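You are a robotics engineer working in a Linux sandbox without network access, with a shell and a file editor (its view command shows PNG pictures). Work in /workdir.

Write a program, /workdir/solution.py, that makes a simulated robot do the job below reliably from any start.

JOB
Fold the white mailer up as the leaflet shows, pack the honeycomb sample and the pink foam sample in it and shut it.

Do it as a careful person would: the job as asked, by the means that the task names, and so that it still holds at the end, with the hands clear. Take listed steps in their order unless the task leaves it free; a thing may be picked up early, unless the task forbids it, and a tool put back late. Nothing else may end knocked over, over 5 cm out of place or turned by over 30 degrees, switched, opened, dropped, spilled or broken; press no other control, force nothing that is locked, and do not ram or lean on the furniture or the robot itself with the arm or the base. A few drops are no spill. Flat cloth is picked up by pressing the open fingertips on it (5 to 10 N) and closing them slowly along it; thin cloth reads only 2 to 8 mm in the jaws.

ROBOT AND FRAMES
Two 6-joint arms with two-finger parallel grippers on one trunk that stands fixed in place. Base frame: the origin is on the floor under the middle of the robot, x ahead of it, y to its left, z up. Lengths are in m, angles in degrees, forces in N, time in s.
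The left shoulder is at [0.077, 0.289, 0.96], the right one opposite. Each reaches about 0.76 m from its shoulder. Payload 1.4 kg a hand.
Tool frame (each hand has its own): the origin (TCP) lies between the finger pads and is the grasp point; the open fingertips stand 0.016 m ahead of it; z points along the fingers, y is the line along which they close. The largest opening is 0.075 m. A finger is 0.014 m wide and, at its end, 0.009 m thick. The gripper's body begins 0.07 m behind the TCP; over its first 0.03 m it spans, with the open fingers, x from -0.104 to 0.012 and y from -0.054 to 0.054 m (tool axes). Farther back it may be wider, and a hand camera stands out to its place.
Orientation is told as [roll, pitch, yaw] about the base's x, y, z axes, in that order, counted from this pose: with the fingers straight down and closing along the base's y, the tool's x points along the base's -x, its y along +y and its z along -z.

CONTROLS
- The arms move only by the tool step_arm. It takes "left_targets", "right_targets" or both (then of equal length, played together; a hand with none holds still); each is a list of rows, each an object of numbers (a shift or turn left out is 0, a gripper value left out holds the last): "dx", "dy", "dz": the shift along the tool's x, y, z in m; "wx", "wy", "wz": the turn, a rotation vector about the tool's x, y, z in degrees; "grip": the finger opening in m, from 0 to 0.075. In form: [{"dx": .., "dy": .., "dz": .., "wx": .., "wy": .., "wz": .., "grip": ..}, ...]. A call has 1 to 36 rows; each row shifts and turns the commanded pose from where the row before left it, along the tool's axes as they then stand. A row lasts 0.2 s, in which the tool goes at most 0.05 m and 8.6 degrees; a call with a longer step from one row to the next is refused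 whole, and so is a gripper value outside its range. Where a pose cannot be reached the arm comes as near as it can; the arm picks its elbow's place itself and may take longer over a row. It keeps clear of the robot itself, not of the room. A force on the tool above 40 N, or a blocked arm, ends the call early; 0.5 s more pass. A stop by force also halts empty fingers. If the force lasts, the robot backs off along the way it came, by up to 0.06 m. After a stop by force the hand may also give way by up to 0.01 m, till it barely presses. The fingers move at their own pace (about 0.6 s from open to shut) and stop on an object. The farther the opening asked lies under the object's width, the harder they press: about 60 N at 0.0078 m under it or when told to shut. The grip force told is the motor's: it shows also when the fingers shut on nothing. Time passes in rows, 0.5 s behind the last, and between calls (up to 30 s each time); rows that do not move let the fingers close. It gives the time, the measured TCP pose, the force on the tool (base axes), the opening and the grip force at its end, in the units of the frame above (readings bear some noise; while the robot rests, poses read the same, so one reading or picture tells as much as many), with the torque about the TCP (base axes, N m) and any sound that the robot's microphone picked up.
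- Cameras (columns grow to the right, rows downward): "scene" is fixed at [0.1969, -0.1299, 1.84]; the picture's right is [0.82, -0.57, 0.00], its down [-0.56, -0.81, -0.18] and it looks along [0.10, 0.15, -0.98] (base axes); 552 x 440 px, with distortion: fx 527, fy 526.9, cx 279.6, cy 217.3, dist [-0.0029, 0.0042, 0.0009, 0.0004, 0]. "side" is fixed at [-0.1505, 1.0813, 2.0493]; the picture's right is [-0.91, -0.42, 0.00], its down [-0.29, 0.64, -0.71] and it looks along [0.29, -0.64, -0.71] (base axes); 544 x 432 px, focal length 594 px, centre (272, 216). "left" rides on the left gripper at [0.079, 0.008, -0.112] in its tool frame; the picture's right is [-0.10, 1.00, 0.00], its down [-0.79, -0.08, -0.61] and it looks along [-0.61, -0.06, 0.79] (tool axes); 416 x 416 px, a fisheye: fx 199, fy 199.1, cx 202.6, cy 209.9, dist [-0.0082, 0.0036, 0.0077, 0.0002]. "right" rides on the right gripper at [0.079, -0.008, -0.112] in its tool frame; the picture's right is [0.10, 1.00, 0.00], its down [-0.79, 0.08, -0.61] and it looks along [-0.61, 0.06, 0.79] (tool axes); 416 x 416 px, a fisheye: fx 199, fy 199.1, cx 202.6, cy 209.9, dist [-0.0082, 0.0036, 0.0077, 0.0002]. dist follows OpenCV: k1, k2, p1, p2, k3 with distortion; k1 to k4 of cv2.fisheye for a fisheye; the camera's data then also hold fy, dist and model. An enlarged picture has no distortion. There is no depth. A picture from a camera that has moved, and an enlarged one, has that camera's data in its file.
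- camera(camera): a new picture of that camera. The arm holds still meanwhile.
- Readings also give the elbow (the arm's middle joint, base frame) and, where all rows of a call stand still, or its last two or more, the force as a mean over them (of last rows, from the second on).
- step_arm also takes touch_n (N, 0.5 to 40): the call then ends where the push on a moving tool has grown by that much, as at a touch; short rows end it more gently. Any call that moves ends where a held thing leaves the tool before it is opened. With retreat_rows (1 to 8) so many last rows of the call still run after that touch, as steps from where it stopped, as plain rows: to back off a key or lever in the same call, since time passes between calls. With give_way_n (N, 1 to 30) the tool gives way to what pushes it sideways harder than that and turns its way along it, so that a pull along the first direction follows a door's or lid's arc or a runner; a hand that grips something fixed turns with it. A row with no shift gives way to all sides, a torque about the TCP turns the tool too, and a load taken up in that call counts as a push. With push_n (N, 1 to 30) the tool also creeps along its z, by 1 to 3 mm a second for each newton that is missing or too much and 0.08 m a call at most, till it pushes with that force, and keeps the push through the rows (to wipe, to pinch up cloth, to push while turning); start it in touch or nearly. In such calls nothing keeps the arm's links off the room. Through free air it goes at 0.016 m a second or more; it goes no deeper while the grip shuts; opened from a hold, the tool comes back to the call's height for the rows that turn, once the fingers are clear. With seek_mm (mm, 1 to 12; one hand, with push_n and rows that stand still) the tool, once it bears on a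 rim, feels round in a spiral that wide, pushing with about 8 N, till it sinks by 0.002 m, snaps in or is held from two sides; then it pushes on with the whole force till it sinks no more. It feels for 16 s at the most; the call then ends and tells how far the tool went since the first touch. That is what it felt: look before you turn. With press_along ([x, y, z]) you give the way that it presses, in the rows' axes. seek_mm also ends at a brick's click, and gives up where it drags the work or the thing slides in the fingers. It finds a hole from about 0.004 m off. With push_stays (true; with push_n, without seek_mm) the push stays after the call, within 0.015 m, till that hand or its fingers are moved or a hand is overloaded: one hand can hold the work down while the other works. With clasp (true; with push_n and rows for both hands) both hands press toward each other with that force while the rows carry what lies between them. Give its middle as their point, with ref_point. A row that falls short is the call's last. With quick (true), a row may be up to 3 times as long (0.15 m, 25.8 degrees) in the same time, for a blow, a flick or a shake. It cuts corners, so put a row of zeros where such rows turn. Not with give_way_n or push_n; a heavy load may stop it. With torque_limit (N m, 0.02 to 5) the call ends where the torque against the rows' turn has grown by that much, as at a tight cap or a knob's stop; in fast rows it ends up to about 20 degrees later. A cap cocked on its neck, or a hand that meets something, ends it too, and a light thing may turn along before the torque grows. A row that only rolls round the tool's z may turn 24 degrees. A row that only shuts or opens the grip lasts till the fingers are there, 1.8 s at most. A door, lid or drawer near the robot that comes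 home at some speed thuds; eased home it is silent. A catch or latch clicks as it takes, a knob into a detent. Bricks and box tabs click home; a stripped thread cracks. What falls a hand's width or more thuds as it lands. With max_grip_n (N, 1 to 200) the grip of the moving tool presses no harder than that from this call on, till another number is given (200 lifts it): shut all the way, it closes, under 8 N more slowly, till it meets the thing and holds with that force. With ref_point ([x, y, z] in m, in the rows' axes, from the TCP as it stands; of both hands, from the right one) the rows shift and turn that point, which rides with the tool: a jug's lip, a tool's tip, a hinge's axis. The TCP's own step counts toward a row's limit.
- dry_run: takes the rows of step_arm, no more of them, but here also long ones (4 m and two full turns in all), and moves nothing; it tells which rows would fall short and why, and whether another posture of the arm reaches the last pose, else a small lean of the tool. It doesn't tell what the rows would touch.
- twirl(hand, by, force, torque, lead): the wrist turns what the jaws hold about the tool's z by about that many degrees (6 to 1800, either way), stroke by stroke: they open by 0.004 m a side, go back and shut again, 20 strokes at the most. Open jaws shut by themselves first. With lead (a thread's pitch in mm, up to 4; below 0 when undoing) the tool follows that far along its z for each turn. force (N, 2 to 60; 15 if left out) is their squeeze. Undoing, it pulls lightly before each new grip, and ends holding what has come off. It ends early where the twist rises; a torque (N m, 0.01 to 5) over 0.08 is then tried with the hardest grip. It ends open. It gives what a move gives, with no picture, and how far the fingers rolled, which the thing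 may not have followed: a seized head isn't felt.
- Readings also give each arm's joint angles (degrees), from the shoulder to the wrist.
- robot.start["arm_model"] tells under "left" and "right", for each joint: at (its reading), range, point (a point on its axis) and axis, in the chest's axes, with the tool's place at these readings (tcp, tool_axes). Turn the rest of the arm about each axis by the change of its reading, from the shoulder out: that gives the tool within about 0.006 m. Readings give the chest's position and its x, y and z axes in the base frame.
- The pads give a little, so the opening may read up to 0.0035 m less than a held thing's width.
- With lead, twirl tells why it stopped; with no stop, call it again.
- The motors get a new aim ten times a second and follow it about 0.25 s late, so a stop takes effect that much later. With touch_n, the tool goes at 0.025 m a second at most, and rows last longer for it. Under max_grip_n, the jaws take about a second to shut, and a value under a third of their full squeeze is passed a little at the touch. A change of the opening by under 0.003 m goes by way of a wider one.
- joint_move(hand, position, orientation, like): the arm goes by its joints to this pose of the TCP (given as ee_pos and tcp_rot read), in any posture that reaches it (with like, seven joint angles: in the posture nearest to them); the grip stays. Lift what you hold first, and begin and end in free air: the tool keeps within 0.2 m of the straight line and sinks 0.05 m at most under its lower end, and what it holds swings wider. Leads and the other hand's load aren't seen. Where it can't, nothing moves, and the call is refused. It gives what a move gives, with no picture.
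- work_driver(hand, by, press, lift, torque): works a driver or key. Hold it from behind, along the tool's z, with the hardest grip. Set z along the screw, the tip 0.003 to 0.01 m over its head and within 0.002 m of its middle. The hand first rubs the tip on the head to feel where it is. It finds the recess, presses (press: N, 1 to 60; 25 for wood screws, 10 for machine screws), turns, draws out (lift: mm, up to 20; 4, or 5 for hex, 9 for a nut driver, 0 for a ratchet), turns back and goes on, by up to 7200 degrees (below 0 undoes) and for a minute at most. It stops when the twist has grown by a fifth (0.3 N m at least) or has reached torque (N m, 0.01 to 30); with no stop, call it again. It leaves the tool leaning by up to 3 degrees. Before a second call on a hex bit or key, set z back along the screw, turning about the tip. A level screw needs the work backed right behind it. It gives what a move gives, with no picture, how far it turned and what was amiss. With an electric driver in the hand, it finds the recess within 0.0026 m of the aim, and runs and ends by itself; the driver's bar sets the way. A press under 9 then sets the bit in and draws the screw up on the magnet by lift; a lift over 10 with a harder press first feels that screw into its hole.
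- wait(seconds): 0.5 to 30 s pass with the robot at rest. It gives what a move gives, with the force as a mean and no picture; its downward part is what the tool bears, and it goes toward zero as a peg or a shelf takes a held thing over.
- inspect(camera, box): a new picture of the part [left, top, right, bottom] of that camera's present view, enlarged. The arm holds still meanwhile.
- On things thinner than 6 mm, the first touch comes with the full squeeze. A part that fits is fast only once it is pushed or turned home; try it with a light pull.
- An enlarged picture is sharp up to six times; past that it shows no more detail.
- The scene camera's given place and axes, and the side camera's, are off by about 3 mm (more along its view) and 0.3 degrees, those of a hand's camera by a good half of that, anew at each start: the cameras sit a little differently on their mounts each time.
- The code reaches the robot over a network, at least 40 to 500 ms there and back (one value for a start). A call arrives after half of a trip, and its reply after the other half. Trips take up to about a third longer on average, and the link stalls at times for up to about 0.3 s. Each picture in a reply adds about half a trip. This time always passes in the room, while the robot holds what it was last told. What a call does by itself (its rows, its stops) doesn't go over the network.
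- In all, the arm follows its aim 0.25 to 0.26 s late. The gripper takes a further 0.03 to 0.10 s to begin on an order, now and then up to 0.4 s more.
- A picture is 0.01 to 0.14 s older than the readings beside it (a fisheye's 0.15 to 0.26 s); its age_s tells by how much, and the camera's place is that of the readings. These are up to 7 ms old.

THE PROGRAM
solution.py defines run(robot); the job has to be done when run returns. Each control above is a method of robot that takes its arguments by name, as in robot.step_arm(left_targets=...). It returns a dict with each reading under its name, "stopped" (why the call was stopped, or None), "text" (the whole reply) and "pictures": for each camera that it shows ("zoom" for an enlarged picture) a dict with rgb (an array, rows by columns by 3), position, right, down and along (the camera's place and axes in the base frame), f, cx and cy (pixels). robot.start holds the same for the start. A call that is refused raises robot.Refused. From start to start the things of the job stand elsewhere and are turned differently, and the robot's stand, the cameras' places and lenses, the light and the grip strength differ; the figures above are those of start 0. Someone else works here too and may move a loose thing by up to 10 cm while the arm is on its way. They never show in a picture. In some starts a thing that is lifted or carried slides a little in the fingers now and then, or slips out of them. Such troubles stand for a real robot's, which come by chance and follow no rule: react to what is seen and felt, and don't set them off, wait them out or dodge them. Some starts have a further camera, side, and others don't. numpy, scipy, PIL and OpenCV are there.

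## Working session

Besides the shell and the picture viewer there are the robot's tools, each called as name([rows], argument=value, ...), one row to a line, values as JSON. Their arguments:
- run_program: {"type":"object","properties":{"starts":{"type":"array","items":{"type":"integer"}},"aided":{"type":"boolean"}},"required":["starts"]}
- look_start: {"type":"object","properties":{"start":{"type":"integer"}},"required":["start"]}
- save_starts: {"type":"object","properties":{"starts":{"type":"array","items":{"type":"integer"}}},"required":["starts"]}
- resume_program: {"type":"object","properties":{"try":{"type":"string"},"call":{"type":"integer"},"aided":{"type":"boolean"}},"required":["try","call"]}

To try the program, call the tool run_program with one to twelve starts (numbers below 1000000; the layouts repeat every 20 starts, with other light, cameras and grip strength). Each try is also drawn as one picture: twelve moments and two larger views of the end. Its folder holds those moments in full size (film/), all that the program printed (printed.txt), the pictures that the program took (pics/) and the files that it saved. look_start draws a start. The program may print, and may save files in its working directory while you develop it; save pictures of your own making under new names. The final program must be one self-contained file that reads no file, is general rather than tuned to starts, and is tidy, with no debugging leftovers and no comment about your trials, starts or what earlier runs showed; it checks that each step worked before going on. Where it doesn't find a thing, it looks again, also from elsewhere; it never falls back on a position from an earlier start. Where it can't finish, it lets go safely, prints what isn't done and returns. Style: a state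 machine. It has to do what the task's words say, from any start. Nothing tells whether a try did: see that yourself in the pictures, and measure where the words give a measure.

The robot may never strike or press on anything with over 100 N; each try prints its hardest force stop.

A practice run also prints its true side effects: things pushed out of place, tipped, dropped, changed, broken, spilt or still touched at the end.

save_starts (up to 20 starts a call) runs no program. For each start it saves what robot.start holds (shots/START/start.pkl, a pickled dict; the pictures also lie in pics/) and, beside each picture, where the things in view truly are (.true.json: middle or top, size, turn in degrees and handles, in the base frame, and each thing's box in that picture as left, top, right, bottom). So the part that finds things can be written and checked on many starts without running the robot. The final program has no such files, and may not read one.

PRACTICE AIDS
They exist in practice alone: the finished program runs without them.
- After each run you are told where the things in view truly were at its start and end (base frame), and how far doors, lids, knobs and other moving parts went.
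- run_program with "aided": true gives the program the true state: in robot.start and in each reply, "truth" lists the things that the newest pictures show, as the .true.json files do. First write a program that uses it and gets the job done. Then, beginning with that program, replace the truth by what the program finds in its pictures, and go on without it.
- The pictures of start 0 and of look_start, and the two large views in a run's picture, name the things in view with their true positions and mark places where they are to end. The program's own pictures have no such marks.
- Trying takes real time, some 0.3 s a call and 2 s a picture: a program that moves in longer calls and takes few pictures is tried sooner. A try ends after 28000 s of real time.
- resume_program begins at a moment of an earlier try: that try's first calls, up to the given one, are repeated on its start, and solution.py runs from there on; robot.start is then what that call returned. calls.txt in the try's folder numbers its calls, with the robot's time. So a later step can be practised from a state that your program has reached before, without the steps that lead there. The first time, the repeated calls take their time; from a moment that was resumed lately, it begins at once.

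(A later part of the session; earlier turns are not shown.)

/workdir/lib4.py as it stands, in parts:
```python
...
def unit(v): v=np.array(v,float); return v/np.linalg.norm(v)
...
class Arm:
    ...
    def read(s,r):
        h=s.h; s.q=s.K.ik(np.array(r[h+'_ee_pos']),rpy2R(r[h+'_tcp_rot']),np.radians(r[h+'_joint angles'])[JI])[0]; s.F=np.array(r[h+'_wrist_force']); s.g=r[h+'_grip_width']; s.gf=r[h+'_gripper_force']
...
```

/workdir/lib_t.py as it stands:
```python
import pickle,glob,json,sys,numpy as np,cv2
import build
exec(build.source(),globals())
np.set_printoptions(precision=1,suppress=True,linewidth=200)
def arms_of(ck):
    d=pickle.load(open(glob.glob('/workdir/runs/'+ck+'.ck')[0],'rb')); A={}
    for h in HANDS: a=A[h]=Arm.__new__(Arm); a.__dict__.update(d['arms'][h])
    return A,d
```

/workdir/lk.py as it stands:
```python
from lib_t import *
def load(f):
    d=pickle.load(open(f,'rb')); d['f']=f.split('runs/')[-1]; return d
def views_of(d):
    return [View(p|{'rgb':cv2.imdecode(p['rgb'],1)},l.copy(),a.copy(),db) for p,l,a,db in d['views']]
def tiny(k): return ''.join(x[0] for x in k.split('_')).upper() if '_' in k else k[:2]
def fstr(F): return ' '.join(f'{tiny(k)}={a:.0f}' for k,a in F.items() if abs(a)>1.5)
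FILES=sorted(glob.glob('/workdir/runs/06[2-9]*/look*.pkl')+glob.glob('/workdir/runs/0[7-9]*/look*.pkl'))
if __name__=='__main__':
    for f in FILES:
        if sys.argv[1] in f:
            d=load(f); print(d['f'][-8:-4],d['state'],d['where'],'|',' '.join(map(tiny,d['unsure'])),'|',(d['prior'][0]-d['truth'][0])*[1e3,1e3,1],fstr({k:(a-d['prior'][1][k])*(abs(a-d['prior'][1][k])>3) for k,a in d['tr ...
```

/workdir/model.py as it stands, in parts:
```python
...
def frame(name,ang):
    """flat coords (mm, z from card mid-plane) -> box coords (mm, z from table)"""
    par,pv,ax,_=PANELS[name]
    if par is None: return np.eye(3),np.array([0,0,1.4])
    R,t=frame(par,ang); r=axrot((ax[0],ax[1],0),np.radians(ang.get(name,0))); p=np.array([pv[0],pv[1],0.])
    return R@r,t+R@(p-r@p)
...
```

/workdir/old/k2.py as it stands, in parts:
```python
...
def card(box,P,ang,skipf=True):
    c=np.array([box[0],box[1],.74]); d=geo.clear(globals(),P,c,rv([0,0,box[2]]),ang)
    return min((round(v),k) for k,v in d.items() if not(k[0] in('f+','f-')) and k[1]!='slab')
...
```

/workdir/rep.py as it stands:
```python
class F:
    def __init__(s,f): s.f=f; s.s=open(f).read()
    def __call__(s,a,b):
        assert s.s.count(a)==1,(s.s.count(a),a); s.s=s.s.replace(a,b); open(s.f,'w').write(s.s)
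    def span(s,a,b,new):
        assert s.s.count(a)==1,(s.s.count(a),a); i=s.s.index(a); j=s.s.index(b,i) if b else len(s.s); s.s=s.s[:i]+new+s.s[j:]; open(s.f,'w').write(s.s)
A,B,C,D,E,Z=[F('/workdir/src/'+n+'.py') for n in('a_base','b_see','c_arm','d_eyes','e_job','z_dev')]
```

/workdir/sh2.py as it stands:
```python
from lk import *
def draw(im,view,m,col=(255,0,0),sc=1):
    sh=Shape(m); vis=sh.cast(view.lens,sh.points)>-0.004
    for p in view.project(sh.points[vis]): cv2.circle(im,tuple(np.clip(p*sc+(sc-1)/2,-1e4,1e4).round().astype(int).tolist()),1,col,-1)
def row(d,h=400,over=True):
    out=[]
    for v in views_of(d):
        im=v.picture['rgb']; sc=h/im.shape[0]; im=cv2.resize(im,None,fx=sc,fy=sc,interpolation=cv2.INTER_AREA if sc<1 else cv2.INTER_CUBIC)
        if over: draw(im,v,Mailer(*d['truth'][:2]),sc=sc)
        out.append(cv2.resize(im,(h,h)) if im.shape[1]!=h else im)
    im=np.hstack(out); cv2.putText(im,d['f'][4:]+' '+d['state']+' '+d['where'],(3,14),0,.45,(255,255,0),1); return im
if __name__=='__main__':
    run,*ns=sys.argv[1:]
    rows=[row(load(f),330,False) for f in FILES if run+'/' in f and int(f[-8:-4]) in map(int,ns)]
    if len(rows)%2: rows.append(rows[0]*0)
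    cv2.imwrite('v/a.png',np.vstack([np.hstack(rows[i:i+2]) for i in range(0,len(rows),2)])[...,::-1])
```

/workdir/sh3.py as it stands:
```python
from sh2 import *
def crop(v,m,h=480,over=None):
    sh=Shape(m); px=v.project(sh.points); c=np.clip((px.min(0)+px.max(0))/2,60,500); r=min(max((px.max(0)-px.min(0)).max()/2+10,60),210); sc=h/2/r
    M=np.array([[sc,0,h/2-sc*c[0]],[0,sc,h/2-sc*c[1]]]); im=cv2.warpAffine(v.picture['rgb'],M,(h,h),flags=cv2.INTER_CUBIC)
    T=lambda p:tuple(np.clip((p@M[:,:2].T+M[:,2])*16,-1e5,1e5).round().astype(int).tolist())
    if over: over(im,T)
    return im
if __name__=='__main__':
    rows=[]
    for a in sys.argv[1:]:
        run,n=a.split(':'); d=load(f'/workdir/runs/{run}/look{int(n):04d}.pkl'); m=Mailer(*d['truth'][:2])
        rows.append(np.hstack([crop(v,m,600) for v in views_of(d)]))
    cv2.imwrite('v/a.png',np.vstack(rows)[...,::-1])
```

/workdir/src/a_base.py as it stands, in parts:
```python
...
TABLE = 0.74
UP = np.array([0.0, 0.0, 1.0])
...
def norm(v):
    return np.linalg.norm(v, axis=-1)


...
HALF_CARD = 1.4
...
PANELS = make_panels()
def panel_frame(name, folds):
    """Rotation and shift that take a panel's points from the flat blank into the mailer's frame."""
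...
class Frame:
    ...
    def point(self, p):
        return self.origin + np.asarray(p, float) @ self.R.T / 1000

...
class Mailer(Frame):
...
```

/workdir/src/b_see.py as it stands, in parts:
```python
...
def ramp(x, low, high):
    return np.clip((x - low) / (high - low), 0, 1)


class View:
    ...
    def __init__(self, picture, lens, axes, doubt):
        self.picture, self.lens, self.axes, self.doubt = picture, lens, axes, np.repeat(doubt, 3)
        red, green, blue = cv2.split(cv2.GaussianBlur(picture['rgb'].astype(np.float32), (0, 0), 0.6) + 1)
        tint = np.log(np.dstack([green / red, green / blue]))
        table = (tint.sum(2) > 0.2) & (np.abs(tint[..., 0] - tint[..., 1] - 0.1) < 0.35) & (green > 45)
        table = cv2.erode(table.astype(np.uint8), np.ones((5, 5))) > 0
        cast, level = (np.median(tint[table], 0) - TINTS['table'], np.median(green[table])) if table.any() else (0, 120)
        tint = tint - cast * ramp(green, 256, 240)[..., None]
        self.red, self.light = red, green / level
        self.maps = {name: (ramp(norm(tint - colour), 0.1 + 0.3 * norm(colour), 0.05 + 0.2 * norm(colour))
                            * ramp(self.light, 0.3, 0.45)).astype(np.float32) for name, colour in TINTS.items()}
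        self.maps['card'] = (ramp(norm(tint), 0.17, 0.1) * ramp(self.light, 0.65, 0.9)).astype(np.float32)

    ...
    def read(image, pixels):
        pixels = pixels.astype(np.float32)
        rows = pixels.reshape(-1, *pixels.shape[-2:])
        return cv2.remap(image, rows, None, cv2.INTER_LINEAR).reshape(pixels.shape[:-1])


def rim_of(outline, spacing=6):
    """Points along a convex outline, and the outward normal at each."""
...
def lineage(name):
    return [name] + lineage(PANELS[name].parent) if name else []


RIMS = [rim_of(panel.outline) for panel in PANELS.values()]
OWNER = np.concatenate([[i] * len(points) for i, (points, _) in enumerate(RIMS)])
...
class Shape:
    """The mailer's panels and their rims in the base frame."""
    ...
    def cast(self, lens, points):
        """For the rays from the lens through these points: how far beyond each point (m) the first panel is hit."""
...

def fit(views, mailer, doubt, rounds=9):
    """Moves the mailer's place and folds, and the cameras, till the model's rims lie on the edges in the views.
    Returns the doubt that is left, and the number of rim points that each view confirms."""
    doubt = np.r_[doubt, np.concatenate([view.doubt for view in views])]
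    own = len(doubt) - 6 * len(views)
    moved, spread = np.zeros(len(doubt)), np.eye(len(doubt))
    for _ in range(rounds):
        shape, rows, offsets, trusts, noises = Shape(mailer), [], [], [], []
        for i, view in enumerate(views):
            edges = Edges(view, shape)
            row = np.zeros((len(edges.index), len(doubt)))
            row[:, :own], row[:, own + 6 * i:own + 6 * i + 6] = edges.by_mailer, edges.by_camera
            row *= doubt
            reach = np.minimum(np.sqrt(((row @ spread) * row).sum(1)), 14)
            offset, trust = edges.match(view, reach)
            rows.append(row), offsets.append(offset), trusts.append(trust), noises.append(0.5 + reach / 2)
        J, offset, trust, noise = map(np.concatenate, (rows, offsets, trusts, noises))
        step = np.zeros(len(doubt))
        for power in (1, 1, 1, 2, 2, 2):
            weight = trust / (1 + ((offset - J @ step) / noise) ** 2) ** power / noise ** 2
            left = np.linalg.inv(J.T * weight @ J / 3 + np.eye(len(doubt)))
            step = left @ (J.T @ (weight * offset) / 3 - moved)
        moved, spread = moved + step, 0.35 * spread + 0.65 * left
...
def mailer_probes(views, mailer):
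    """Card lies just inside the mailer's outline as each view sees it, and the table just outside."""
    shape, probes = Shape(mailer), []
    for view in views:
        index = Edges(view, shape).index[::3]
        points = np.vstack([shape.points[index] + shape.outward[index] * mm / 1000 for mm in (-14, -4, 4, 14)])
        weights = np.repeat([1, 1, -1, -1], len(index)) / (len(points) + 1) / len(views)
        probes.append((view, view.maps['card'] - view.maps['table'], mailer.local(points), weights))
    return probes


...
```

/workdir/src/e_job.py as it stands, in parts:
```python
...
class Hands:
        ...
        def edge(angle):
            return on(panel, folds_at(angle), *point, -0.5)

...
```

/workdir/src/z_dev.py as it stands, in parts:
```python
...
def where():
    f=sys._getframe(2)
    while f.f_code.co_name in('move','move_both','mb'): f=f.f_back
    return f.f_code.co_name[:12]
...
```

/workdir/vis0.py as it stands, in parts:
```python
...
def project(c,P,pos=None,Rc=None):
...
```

```bash
cd /workdir; cat > ev1.py <<'EOF'
from lk import *
np.set_printoptions(precision=2)
for f in FILES:
    d=load(f)
    if d['where']!='fold_wing' or 'left' not in d['state']: 
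        if not(d['where']=='fold_ears' and 'right' in d['state']): continue
    m=Mailer(*d['truth'][:2]); sh=Shape(m); print(d['f'])
    for v in views_of(d):
        rgb=cv2.GaussianBlur(v.picture['rgb'].astype(np.float32),(0,0),.6)+1; t=np.log(np.dstack([rgb[...,1]/rgb[...,0],rgb[...,1]/rgb[...,2]]))
        P=sh.points-sh.outward*.008; ok=(sh.cast(v.lens,P)>-.002); px=v.project(P[ok])[None]
        c=np.c_[v.read(t[...,0].copy(),px)[0],v.read(t[...,1].copy(),px)[0],v.read(rgb[...,1].copy(),px)[0]]; c=c[c[:,2]>60]
        tab=(t.sum(2)>.25)&(rgb[...,1]>45); tab=cv2.erode(tab.astype(np.uint8),np.ones((5,5)))>0
        print('  card',np.percentile(c,[10,50,90],axis=0).T.ravel(),'table',np.percentile(np.c_[t[tab],rgb[...,1][tab]],[10,50,90],axis=0).T.ravel())
EOF
python ev1.py | sed 's/  */ /g' | head -44; cat > ev2.py <<'EOF'
from sh2 import *
rows=[]
for a in sys.argv[1:]:
    run,n=a.split(':'); d=load(f'/workdir/runs/{run}/look{int(n):04d}.pkl')
    r=[]
    for v in views_of(d)[::2]:
        r+=[cv2.resize(v.picture['rgb'],(450,450)),cv2.resize((np.dstack([v.maps['card'],v.maps['table'],v.maps['card']])*255).astype(np.uint8),(450,450))]
    rows.append(np.hstack(r))
cv2.imwrite('v/a.png',np.vstack(rows)[...,::-1])
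EOF
python ev2.py 063_start10:619 063_start5:593 063_start14:236
```

```text
062_start10/look0258.pkl
 card [ 0.01 0.02 0.03 0. 0.01 0.07 112.84 192.31 227.41] table [ 0.21 0.24 0.26 0.08 0.1 0.12 106.03 137.89 154.02]
 card [ -0.02 -0.01 0. 0.04 0.05 0.12 127.22 216.26 246.73] table [ 0.16 0.19 0.22 0.12 0.15 0.17 115.77 153.74 168.31]
 card [ -0.11 -0.07 -0.06 0.05 0.06 0.14 81.64 156.7 187.75] table [ 0.12 0.14 0.16 0.14 0.15 0.18 68.16 95.7 115.92]
062_start10/look0565.pkl
 card [ -0.03 0.02 0.07 0. 0.05 0.07 85.49 116.2 177.17] table [ 0.21 0.24 0.26 0.08 0.1 0.12 109.5 142.78 158.14]
 card [ -0.08 -0.02 0.02 0.04 0.07 0.11 95.55 163.26 209.25] table [ 0.17 0.19 0.22 0.12 0.14 0.17 112.03 160.71 174.41]
 card [ -0.16 -0.07 -0.04 0.06 0.1 0.23 69.54 91.55 157.8 ] table [ 0.12 0.14 0.16 0.14 0.15 0.18 68.73 101.55 117.92]
062_start5/look0231.pkl
 card [ -0.04 -0.02 -0.01 0.02 0.04 0.1 117.44 200.67 220.63] table [ 0.16 0.19 0.21 0.11 0.13 0.16 102.27 132.59 150.76]
 card [ -0.01 -0. 0.01 0.05 0.06 0.14 119.19 198.14 224.79] table [ 0.16 0.2 0.24 0.13 0.16 0.18 117.87 141.92 158.36]
 card [ 0.02 0.04 0.05 0. 0.01 0.07 98.81 175.85 208.33] table [ 0.25 0.27 0.3 0.1 0.12 0.13 101.95 114.2 126.34]
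063_start10/look0269.pkl
 card [ 0.01 0.02 0.03 0. 0.01 0.07 109.02 186.58 219.17] table [ 0.21 0.24 0.27 0.08 0.1 0.13 101.94 133.06 147.67]
 card [ -0.02 -0.01 -0. 0.04 0.05 0.12 124.05 205.42 237.18] table [ 0.17 0.2 0.22 0.12 0.15 0.17 109.42 146.23 159.47]
 card [ -0.11 -0.07 -0.06 0.05 0.06 0.13 80.22 148.83 177.81] table [ 0.12 0.13 0.16 0.14 0.16 0.2 59.49 87.77 109.55]
063_start10/look0619.pkl
 card [ -0.03 0.02 0.07 0.01 0.04 0.07 81.78 118.09 175.35] table [ 0.2 0.24 0.26 0.08 0.1 0.13 109.23 142.57 156.91]
 card [ -0.08 -0.03 0.03 0.05 0.07 0.12 78.31 142.78 184.75] table [ 0.17 0.19 0.22 0.12 0.14 0.17 97.72 141.31 152.97]
 card [ -0.14 -0.07 -0.04 0.06 0.1 0.2 71.73 87.93 156.35] table [ 0.12 0.14 0.16 0.14 0.15 0.19 62.17 94.25 111.03]
063_start14/look0236.pkl
 card [ 0.01 0.05 0.05 -0.05 -0.04 0.01 127.84 214.22 252.4 ] table [ 0.25 0.27 0.3 0.03 0.04 0.06 126.14 155.28 167.05]
 card [ 0.04 0.05 0.06 -0.06 -0.05 0.01 99.44 176.48 205.93] table [ 0.25 0.27 0.3 0.02 0.04 0.05 108.58 137.19 147.9 ]
 card [ -0.01 0.03 0.04 -0.03 -0.02 0.05 109.58 174.88 213.03] table [ 0.23 0.25 0.28 0.05 0.06 0.08 109.39 124.47 138.97]
063_start14/look0605.pkl
 card [ -0.02 0.03 0.09 -0.06 -0.02 0.01 103.9 140.57 199.39] table [ 0.25 0.27 0.3 0.03 0.04 0.06 125.02 157.5 172. ]
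 card [ -0.05 0.04 0.08 -0.08 -0.04 -0.01 84.74 129.66 176.41] table [ 0.25 0.27 0.3 0.02 0.04 0.05 114.04 138.85 156.91]
 card [ -0.02 0.03 0.06 -0.03 -0.01 0.04 97.32 133.85 177.81] table [ 0.23 0.25 0.27 0.05 0.06 0.08 113.11 126.05 139.16]
063_start19/look0222.pkl
 card [ 0.05 0.06 0.07 -0.07 -0.06 -0.02 84.06 143.19 172.75] table [ 0.27 0.29 0.32 0.01 0.02 0.04 90.87 108.08 117.62]
 card [ -0. 0. 0.02 -0. 0. 0.06 89.54 147.72 169.48] table [ 0.2 0.22 0.25 0.07 0.09 0.11 85.26 105. 116.34]
 card [ 0.02 0.03 0.04 -0.06 -0.05 -0.01 96.86 155.8 187.37] table [ 0.24 0.26 0.29 0.03 0.05 0.06 86.89 100.49 114.62]
063_start19/look0592.pkl
 card [ -0.03 0.05 0.1 -0.09 -0.04 -0.01 69.6 95.43 132.99] table [ 0.27 0.29 0.32 0.01 0.02 0.04 90.13 108.74 118.03]
 card [ -0.13 -0.01 0.04 -0.03 0.02 0.05 71.35 110.4 143.98] table [ 0.2 0.22 0.25 0.07 0.09 0.11 89.11 109.39 124.85]
 card [ -0. 0.03 0.06 -0.06 -0.04 -0.01 86.53 111.1 145.71] table [ 0.24 0.26 0.28 0.03 0.04 0.06 88.47 103.17 113.69]
063_start2/look0226.pkl
 card [ -0.06 -0.04 -0.04 0.05 0.06 0.12 112.61 187.23 228.14] table [ 0.15 0.18 0.2 0.14 0.16 0.18 111.85 141.72 152.75]
 card [ -0.06 -0.05 -0.03 0.03 0.04 0.1 126.3 193.64 225.13] table [ 0.14 0.16 0.18 0.13 0.14 0.15 120.85 151.48 163.52]
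 card [ -0.13 -0.05 -0.05 0.04 0.04 0.15 101.47 158.78 194.62] table [ 0.14 0.16 0.18 0.13 0.14 0.16 90.59 106.25 120.64]
063_start5/look0222.pkl
 card [ -0.03 -0.02 -0.01 0.02 0.03 0.1 131.76 223.15 243.47] table [ 0.16 0.19 0.21 0.11 0.13 0.16 112.44 146.05 165.33]
 card [ -0.01 0. 0.01 0.05 0.06 0.14 121.68 200.73 225.99] table [ 0.16 0.2 0.24 0.13 0.15 0.18 118.96 142.97 159.56]
 card [ 0.02 0.04 0.05 0. 0.01 0.07 99.67 177.23 209.14] table [ 0.25 0.27 0.3 0.1 0.12 0.13 101.9 114.17 126.3 ]
```

View /workdir/v/a.png

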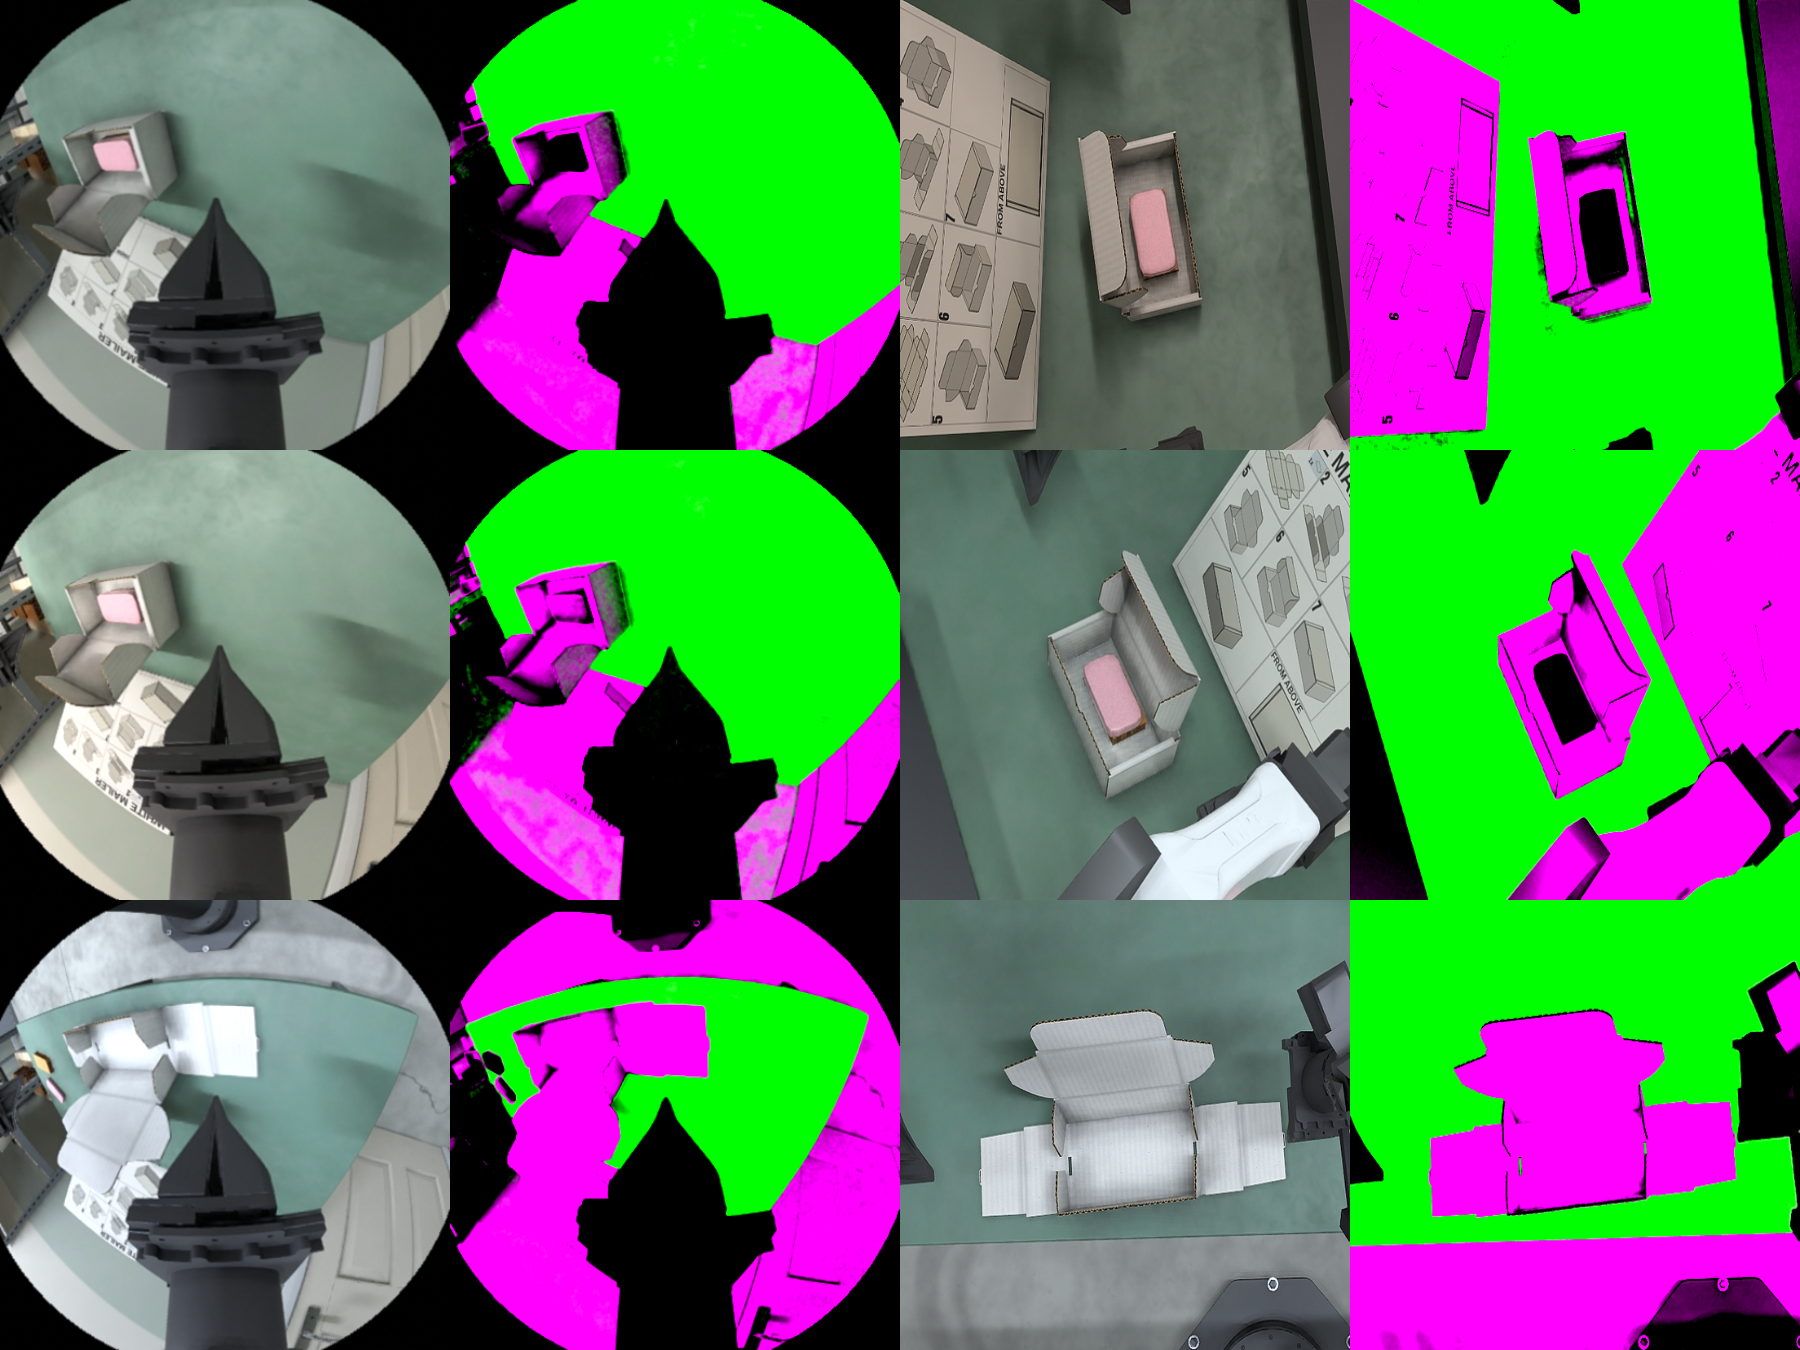

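```bash
cd /workdir
cat > /tmp/p.py <<'EOF'
from rep import *
B("""        self.red, self.light = red, green / level
""","""        self.red, self.light = red, green / level
        self.brown = cv2.GaussianBlur((tint[..., 1] - tint[..., 0]) * ramp(self.light, 0.2, 0.4), (0, 0), 0.8)
""")
B.span("RIMS = [rim_of","def fit(",'''def inside(rim, normals, spots):
    """Whether each spot lies within a convex rim."""
    sides = np.r_[True, norm(np.diff(normals, axis=0)) > 1e-6]
    return (spots @ normals[sides].T <= (rim * normals).sum(1)[sides]).all(1)


RIMS = [rim_of(panel.outline) for panel in PANELS.values()]
OWNER = np.concatenate([[i] * len(points) for i, (points, _) in enumerate(RIMS)])
HANGS_ON = np.array([[fold in lineage(name) for fold in PANELS] for name in PANELS])
CUT = ~np.any([inside(*rim, np.vstack([points + normals / 2 for points, normals in RIMS])) for rim in RIMS], 0)


class Shape:
    """The mailer's panels and their rims in the base frame."""

    def __init__(self, mailer):
        self.origin = mailer.origin
        self.frames = [(mailer.R @ R, mailer.point(t)) for R, t in (panel_frame(name, mailer.folds) for name in PANELS)]
        self.points = np.vstack([points @ R.T / 1000 + t for (points, _), (R, t) in zip(RIMS, self.frames)])
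        self.outward = np.vstack([normals @ R.T for (_, normals), (R, _) in zip(RIMS, self.frames)])
        self.faces = np.array([R[:, 2] for R, _ in self.frames])[OWNER]

    def motions(self):
        """How each rim point moves with x, y, yaw and each fold."""
        axes = np.array([R @ [*panel.axis, 0] for panel, (R, _) in zip(PANELS.values(), self.frames)])
        pivots = np.array([R @ [*panel.pivot, 0] / 1000 + t for panel, (R, t) in zip(PANELS.values(), self.frames)])
        hinges = np.cross(axes, self.points[:, None] - pivots) * HANGS_ON[OWNER][..., None]
        shifts = np.broadcast_to(np.eye(3)[:2], (len(OWNER), 2, 3))
        spin = np.cross(UP, self.points - self.origin)[:, None]
        return np.hstack([shifts, np.radians(spin), np.radians(hinges)])

    def cast(self, lens, points):
        """For the rays from the lens through these points: how far beyond each point (m) the first panel is hit."""
        first = np.full(len(points), np.inf)
        for rim, (R, t) in zip(RIMS, self.frames):
            eye, rays = (lens - t) @ R, (points - lens) @ R
            share = -eye[2] / (rays[:, 2] + 1e-12)
            hit = (share > 0) & (share < first) & inside(*rim, 1000 * (eye + rays * share[:, None]))
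            first[hit] = share[hit]
        return (first - 1) * norm(points - lens)


class Edges:
    """The rim points that a view should show, as steps from card to table or as the brown of a cut edge."""

    def __init__(self, view, shape, among=slice(None)):
        index = np.arange(len(OWNER))[among]
        index = index[shape.cast(view.lens, shape.points[index]) > -0.004]
        points, outward, faces = shape.points[index], shape.outward[index], shape.faces[index]
        sight, along = view.lens - points, np.cross(faces, outward)
        pixel = norm(sight) / view.picture['f']
        facing, flat = (outward * unit(sight)).sum(1), (faces * unit(sight)).sum(1)
        across = unit(np.cross(along, sight))
        margin = across * (3 * pixel * np.sign((across * outward).sum(1)))[:, None]
        points = points + faces * (HALF_CARD / 1000 * np.sign(flat) * (facing < 0))[:, None]
        brown = CUT[index] & (facing > 0.35) & (points[:, 2] > TABLE + 0.01)
        step = (np.abs(flat) > 0.15) & np.isinf(shape.cast(view.lens, points + margin))
        step &= ~brown | (facing * 2 * HALF_CARD / 1000 < 1.5 * pixel)
        pick = np.r_[np.flatnonzero(step), np.flatnonzero(brown)]
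        self.view, self.index, self.points, self.brown = view, index[pick], points[pick], np.arange(len(pick)) >= step.sum()
        self.width = (2.5 + facing * HALF_CARD / 1000 / pixel)[pick, None]
        self.pixels = view.project(self.points)
        self.normals = unit((view.project(self.points + 0.001 * along[pick]) - self.pixels)[:, ::-1] * [1, -1])
        self.normals *= np.sign(((view.project(self.points + margin[pick]) - self.pixels) * self.normals).sum(1))[:, None]

    def slopes(self):
        """How many pixels each point goes outward for a metre's shift along x, y and z."""
        shifted = self.view.project(self.points[:, None] + np.eye(3) * 1e-4)
        return ((shifted - self.pixels[:, None]) * self.normals[:, None]).sum(2) / 1e-4

    def strength(self, steps):
        """How much the picture looks like the edge at these pixel offsets from each point."""
        view = self.view

        def read(image, shift):
            return view.read(image, self.pixels[:, None] + (steps + shift)[..., None] * self.normals[:, None])
        drop = (read(view.red, -0.75) - read(view.red, 0.75)) / 20
        drop *= read(view.maps['card'], -2.5) * read(view.maps['table'], 2.5)
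        ridge = read(view.brown, 0) - np.maximum(read(view.brown, -self.width), read(view.brown, self.width))
        return np.maximum(np.where(self.brown[:, None], ridge / 0.1, drop), 0)

    def match(self, spread):
        """Offset of the likeliest edge from each point, and the trust in it."""
        steps = np.arange(-1, 1.01, 1 / 40) * (2 + 2.5 * spread)[:, None]
        strength = self.strength(steps)
        best = np.argmax(strength * np.exp(-0.5 * (steps / (1 + 2 * spread[:, None])) ** 2), 1)[:, None]
        peak = strength ** 3 * (np.abs(steps - np.take_along_axis(steps, best, 1)) < 2)
        return (peak * steps).sum(1) / (peak.sum(1) + 1e-9), ramp(np.take_along_axis(strength, best, 1)[:, 0], 0.2, 0.6)

    def support(self):
        """For each point, up to 1 if its edge is there and down to -1 if the table shows in place of the card."""
        found = ramp(self.strength(np.arange(-2, 2.1, 0.5)[None]).max(1), 0.2, 0.6)
        around = self.pixels[:, None] + np.array([-3, -1.5, 0, 1.5, 3])[:, None] * self.normals[:, None]
        return 1.15 * found - 0.15 - 0.85 * self.view.read(self.view.maps['table'], around).min(1)


''')
B("""        shape, rows, offsets, trusts, noises = Shape(mailer), [], [], [], []
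""","""        shape, rows, offsets, trusts, noises = Shape(mailer), [], [], [], []
        motions = shape.motions()
""")
B("""            row = np.zeros((len(edges.index), len(doubt)))
            row[:, :own], row[:, own + 6 * i:own + 6 * i + 6] = edges.by_mailer, edges.by_camera
""","""            row, slopes = np.zeros((len(edges.index), len(doubt))), edges.slopes()
            row[:, :own] = np.einsum('nkj,nj->nk', motions[edges.index], slopes)
            row[:, own + 6 * i:own + 6 * i + 6] = np.hstack([-slopes, np.cross(slopes, edges.points - view.lens)])
""")
B("edges.match(view, reach)","edges.match(reach)")
B("""        pixels = pixels.astype(np.float32)
        rows = pixels.reshape(-1, *pixels.shape[-2:])
""","""        if not pixels.size:
            return np.zeros(pixels.shape[:-1])
        rows = pixels.astype(np.float32).reshape(-1, *pixels.shape[-2:])
""")
B("""        index = Edges(view, shape).index[::3]
""","""        edges = Edges(view, shape)
        index = edges.index[~edges.brown][::3]
""")
EOF
python /tmp/p.py; cat > ev3.py <<'EOF'
from sh3 import *
rows=[]
for a in sys.argv[1:]:
    run,n=a.split(':'); d=load(f'/workdir/runs/{run}/look{int(n):04d}.pkl'); m=Mailer(*d['truth'][:2]); V=views_of(d); r=[]
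    fit(V,m,np.array([.002,.002,1]+[0 if n=='base' else 1 for n in PANELS]))
    for v in V:
        e=Edges(v,Shape(m)); s=e.support()
        def over(im,T):
            for p,b,x in zip(e.pixels,e.brown,s): cv2.circle(im,T(p),40,((255,128,0) if b else (0,0,255)) if x>.5 else (255,255,0) if x>0 else (255,0,0) if b else (255,0,255),-1,cv2.LINE_AA,4)
        r.append(crop(v,m,560,over)); st=e.strength(np.arange(-2,2.1,.5)[None]).max(1)[e.brown]
        print(a,len(st),np.percentile(st,[20,50,80]).round(2).tolist() if len(st) else '')
    rows.append(np.hstack(r))
cv2.imwrite('v/a.png',np.vstack(rows)[...,::-1])
EOF
python ev3.py 063_start10:619 063_start5:222 063_start19:592
```

```text
063_start10:619 98 [0.0, 0.48, 0.93]
063_start10:619 101 [0.04, 0.68, 1.02]
063_start10:619 82 [0.49, 1.67, 2.12]
063_start5:222 71 [0.14, 0.53, 1.08]
063_start5:222 71 [0.21, 0.62, 1.2]
063_start5:222 126 [0.33, 0.87, 1.59]
063_start19:592 97 [0.0, 0.45, 0.86]
063_start19:592 99 [0.05, 0.5, 0.78]
063_start19:592 101 [0.39, 1.24, 1.57]
```

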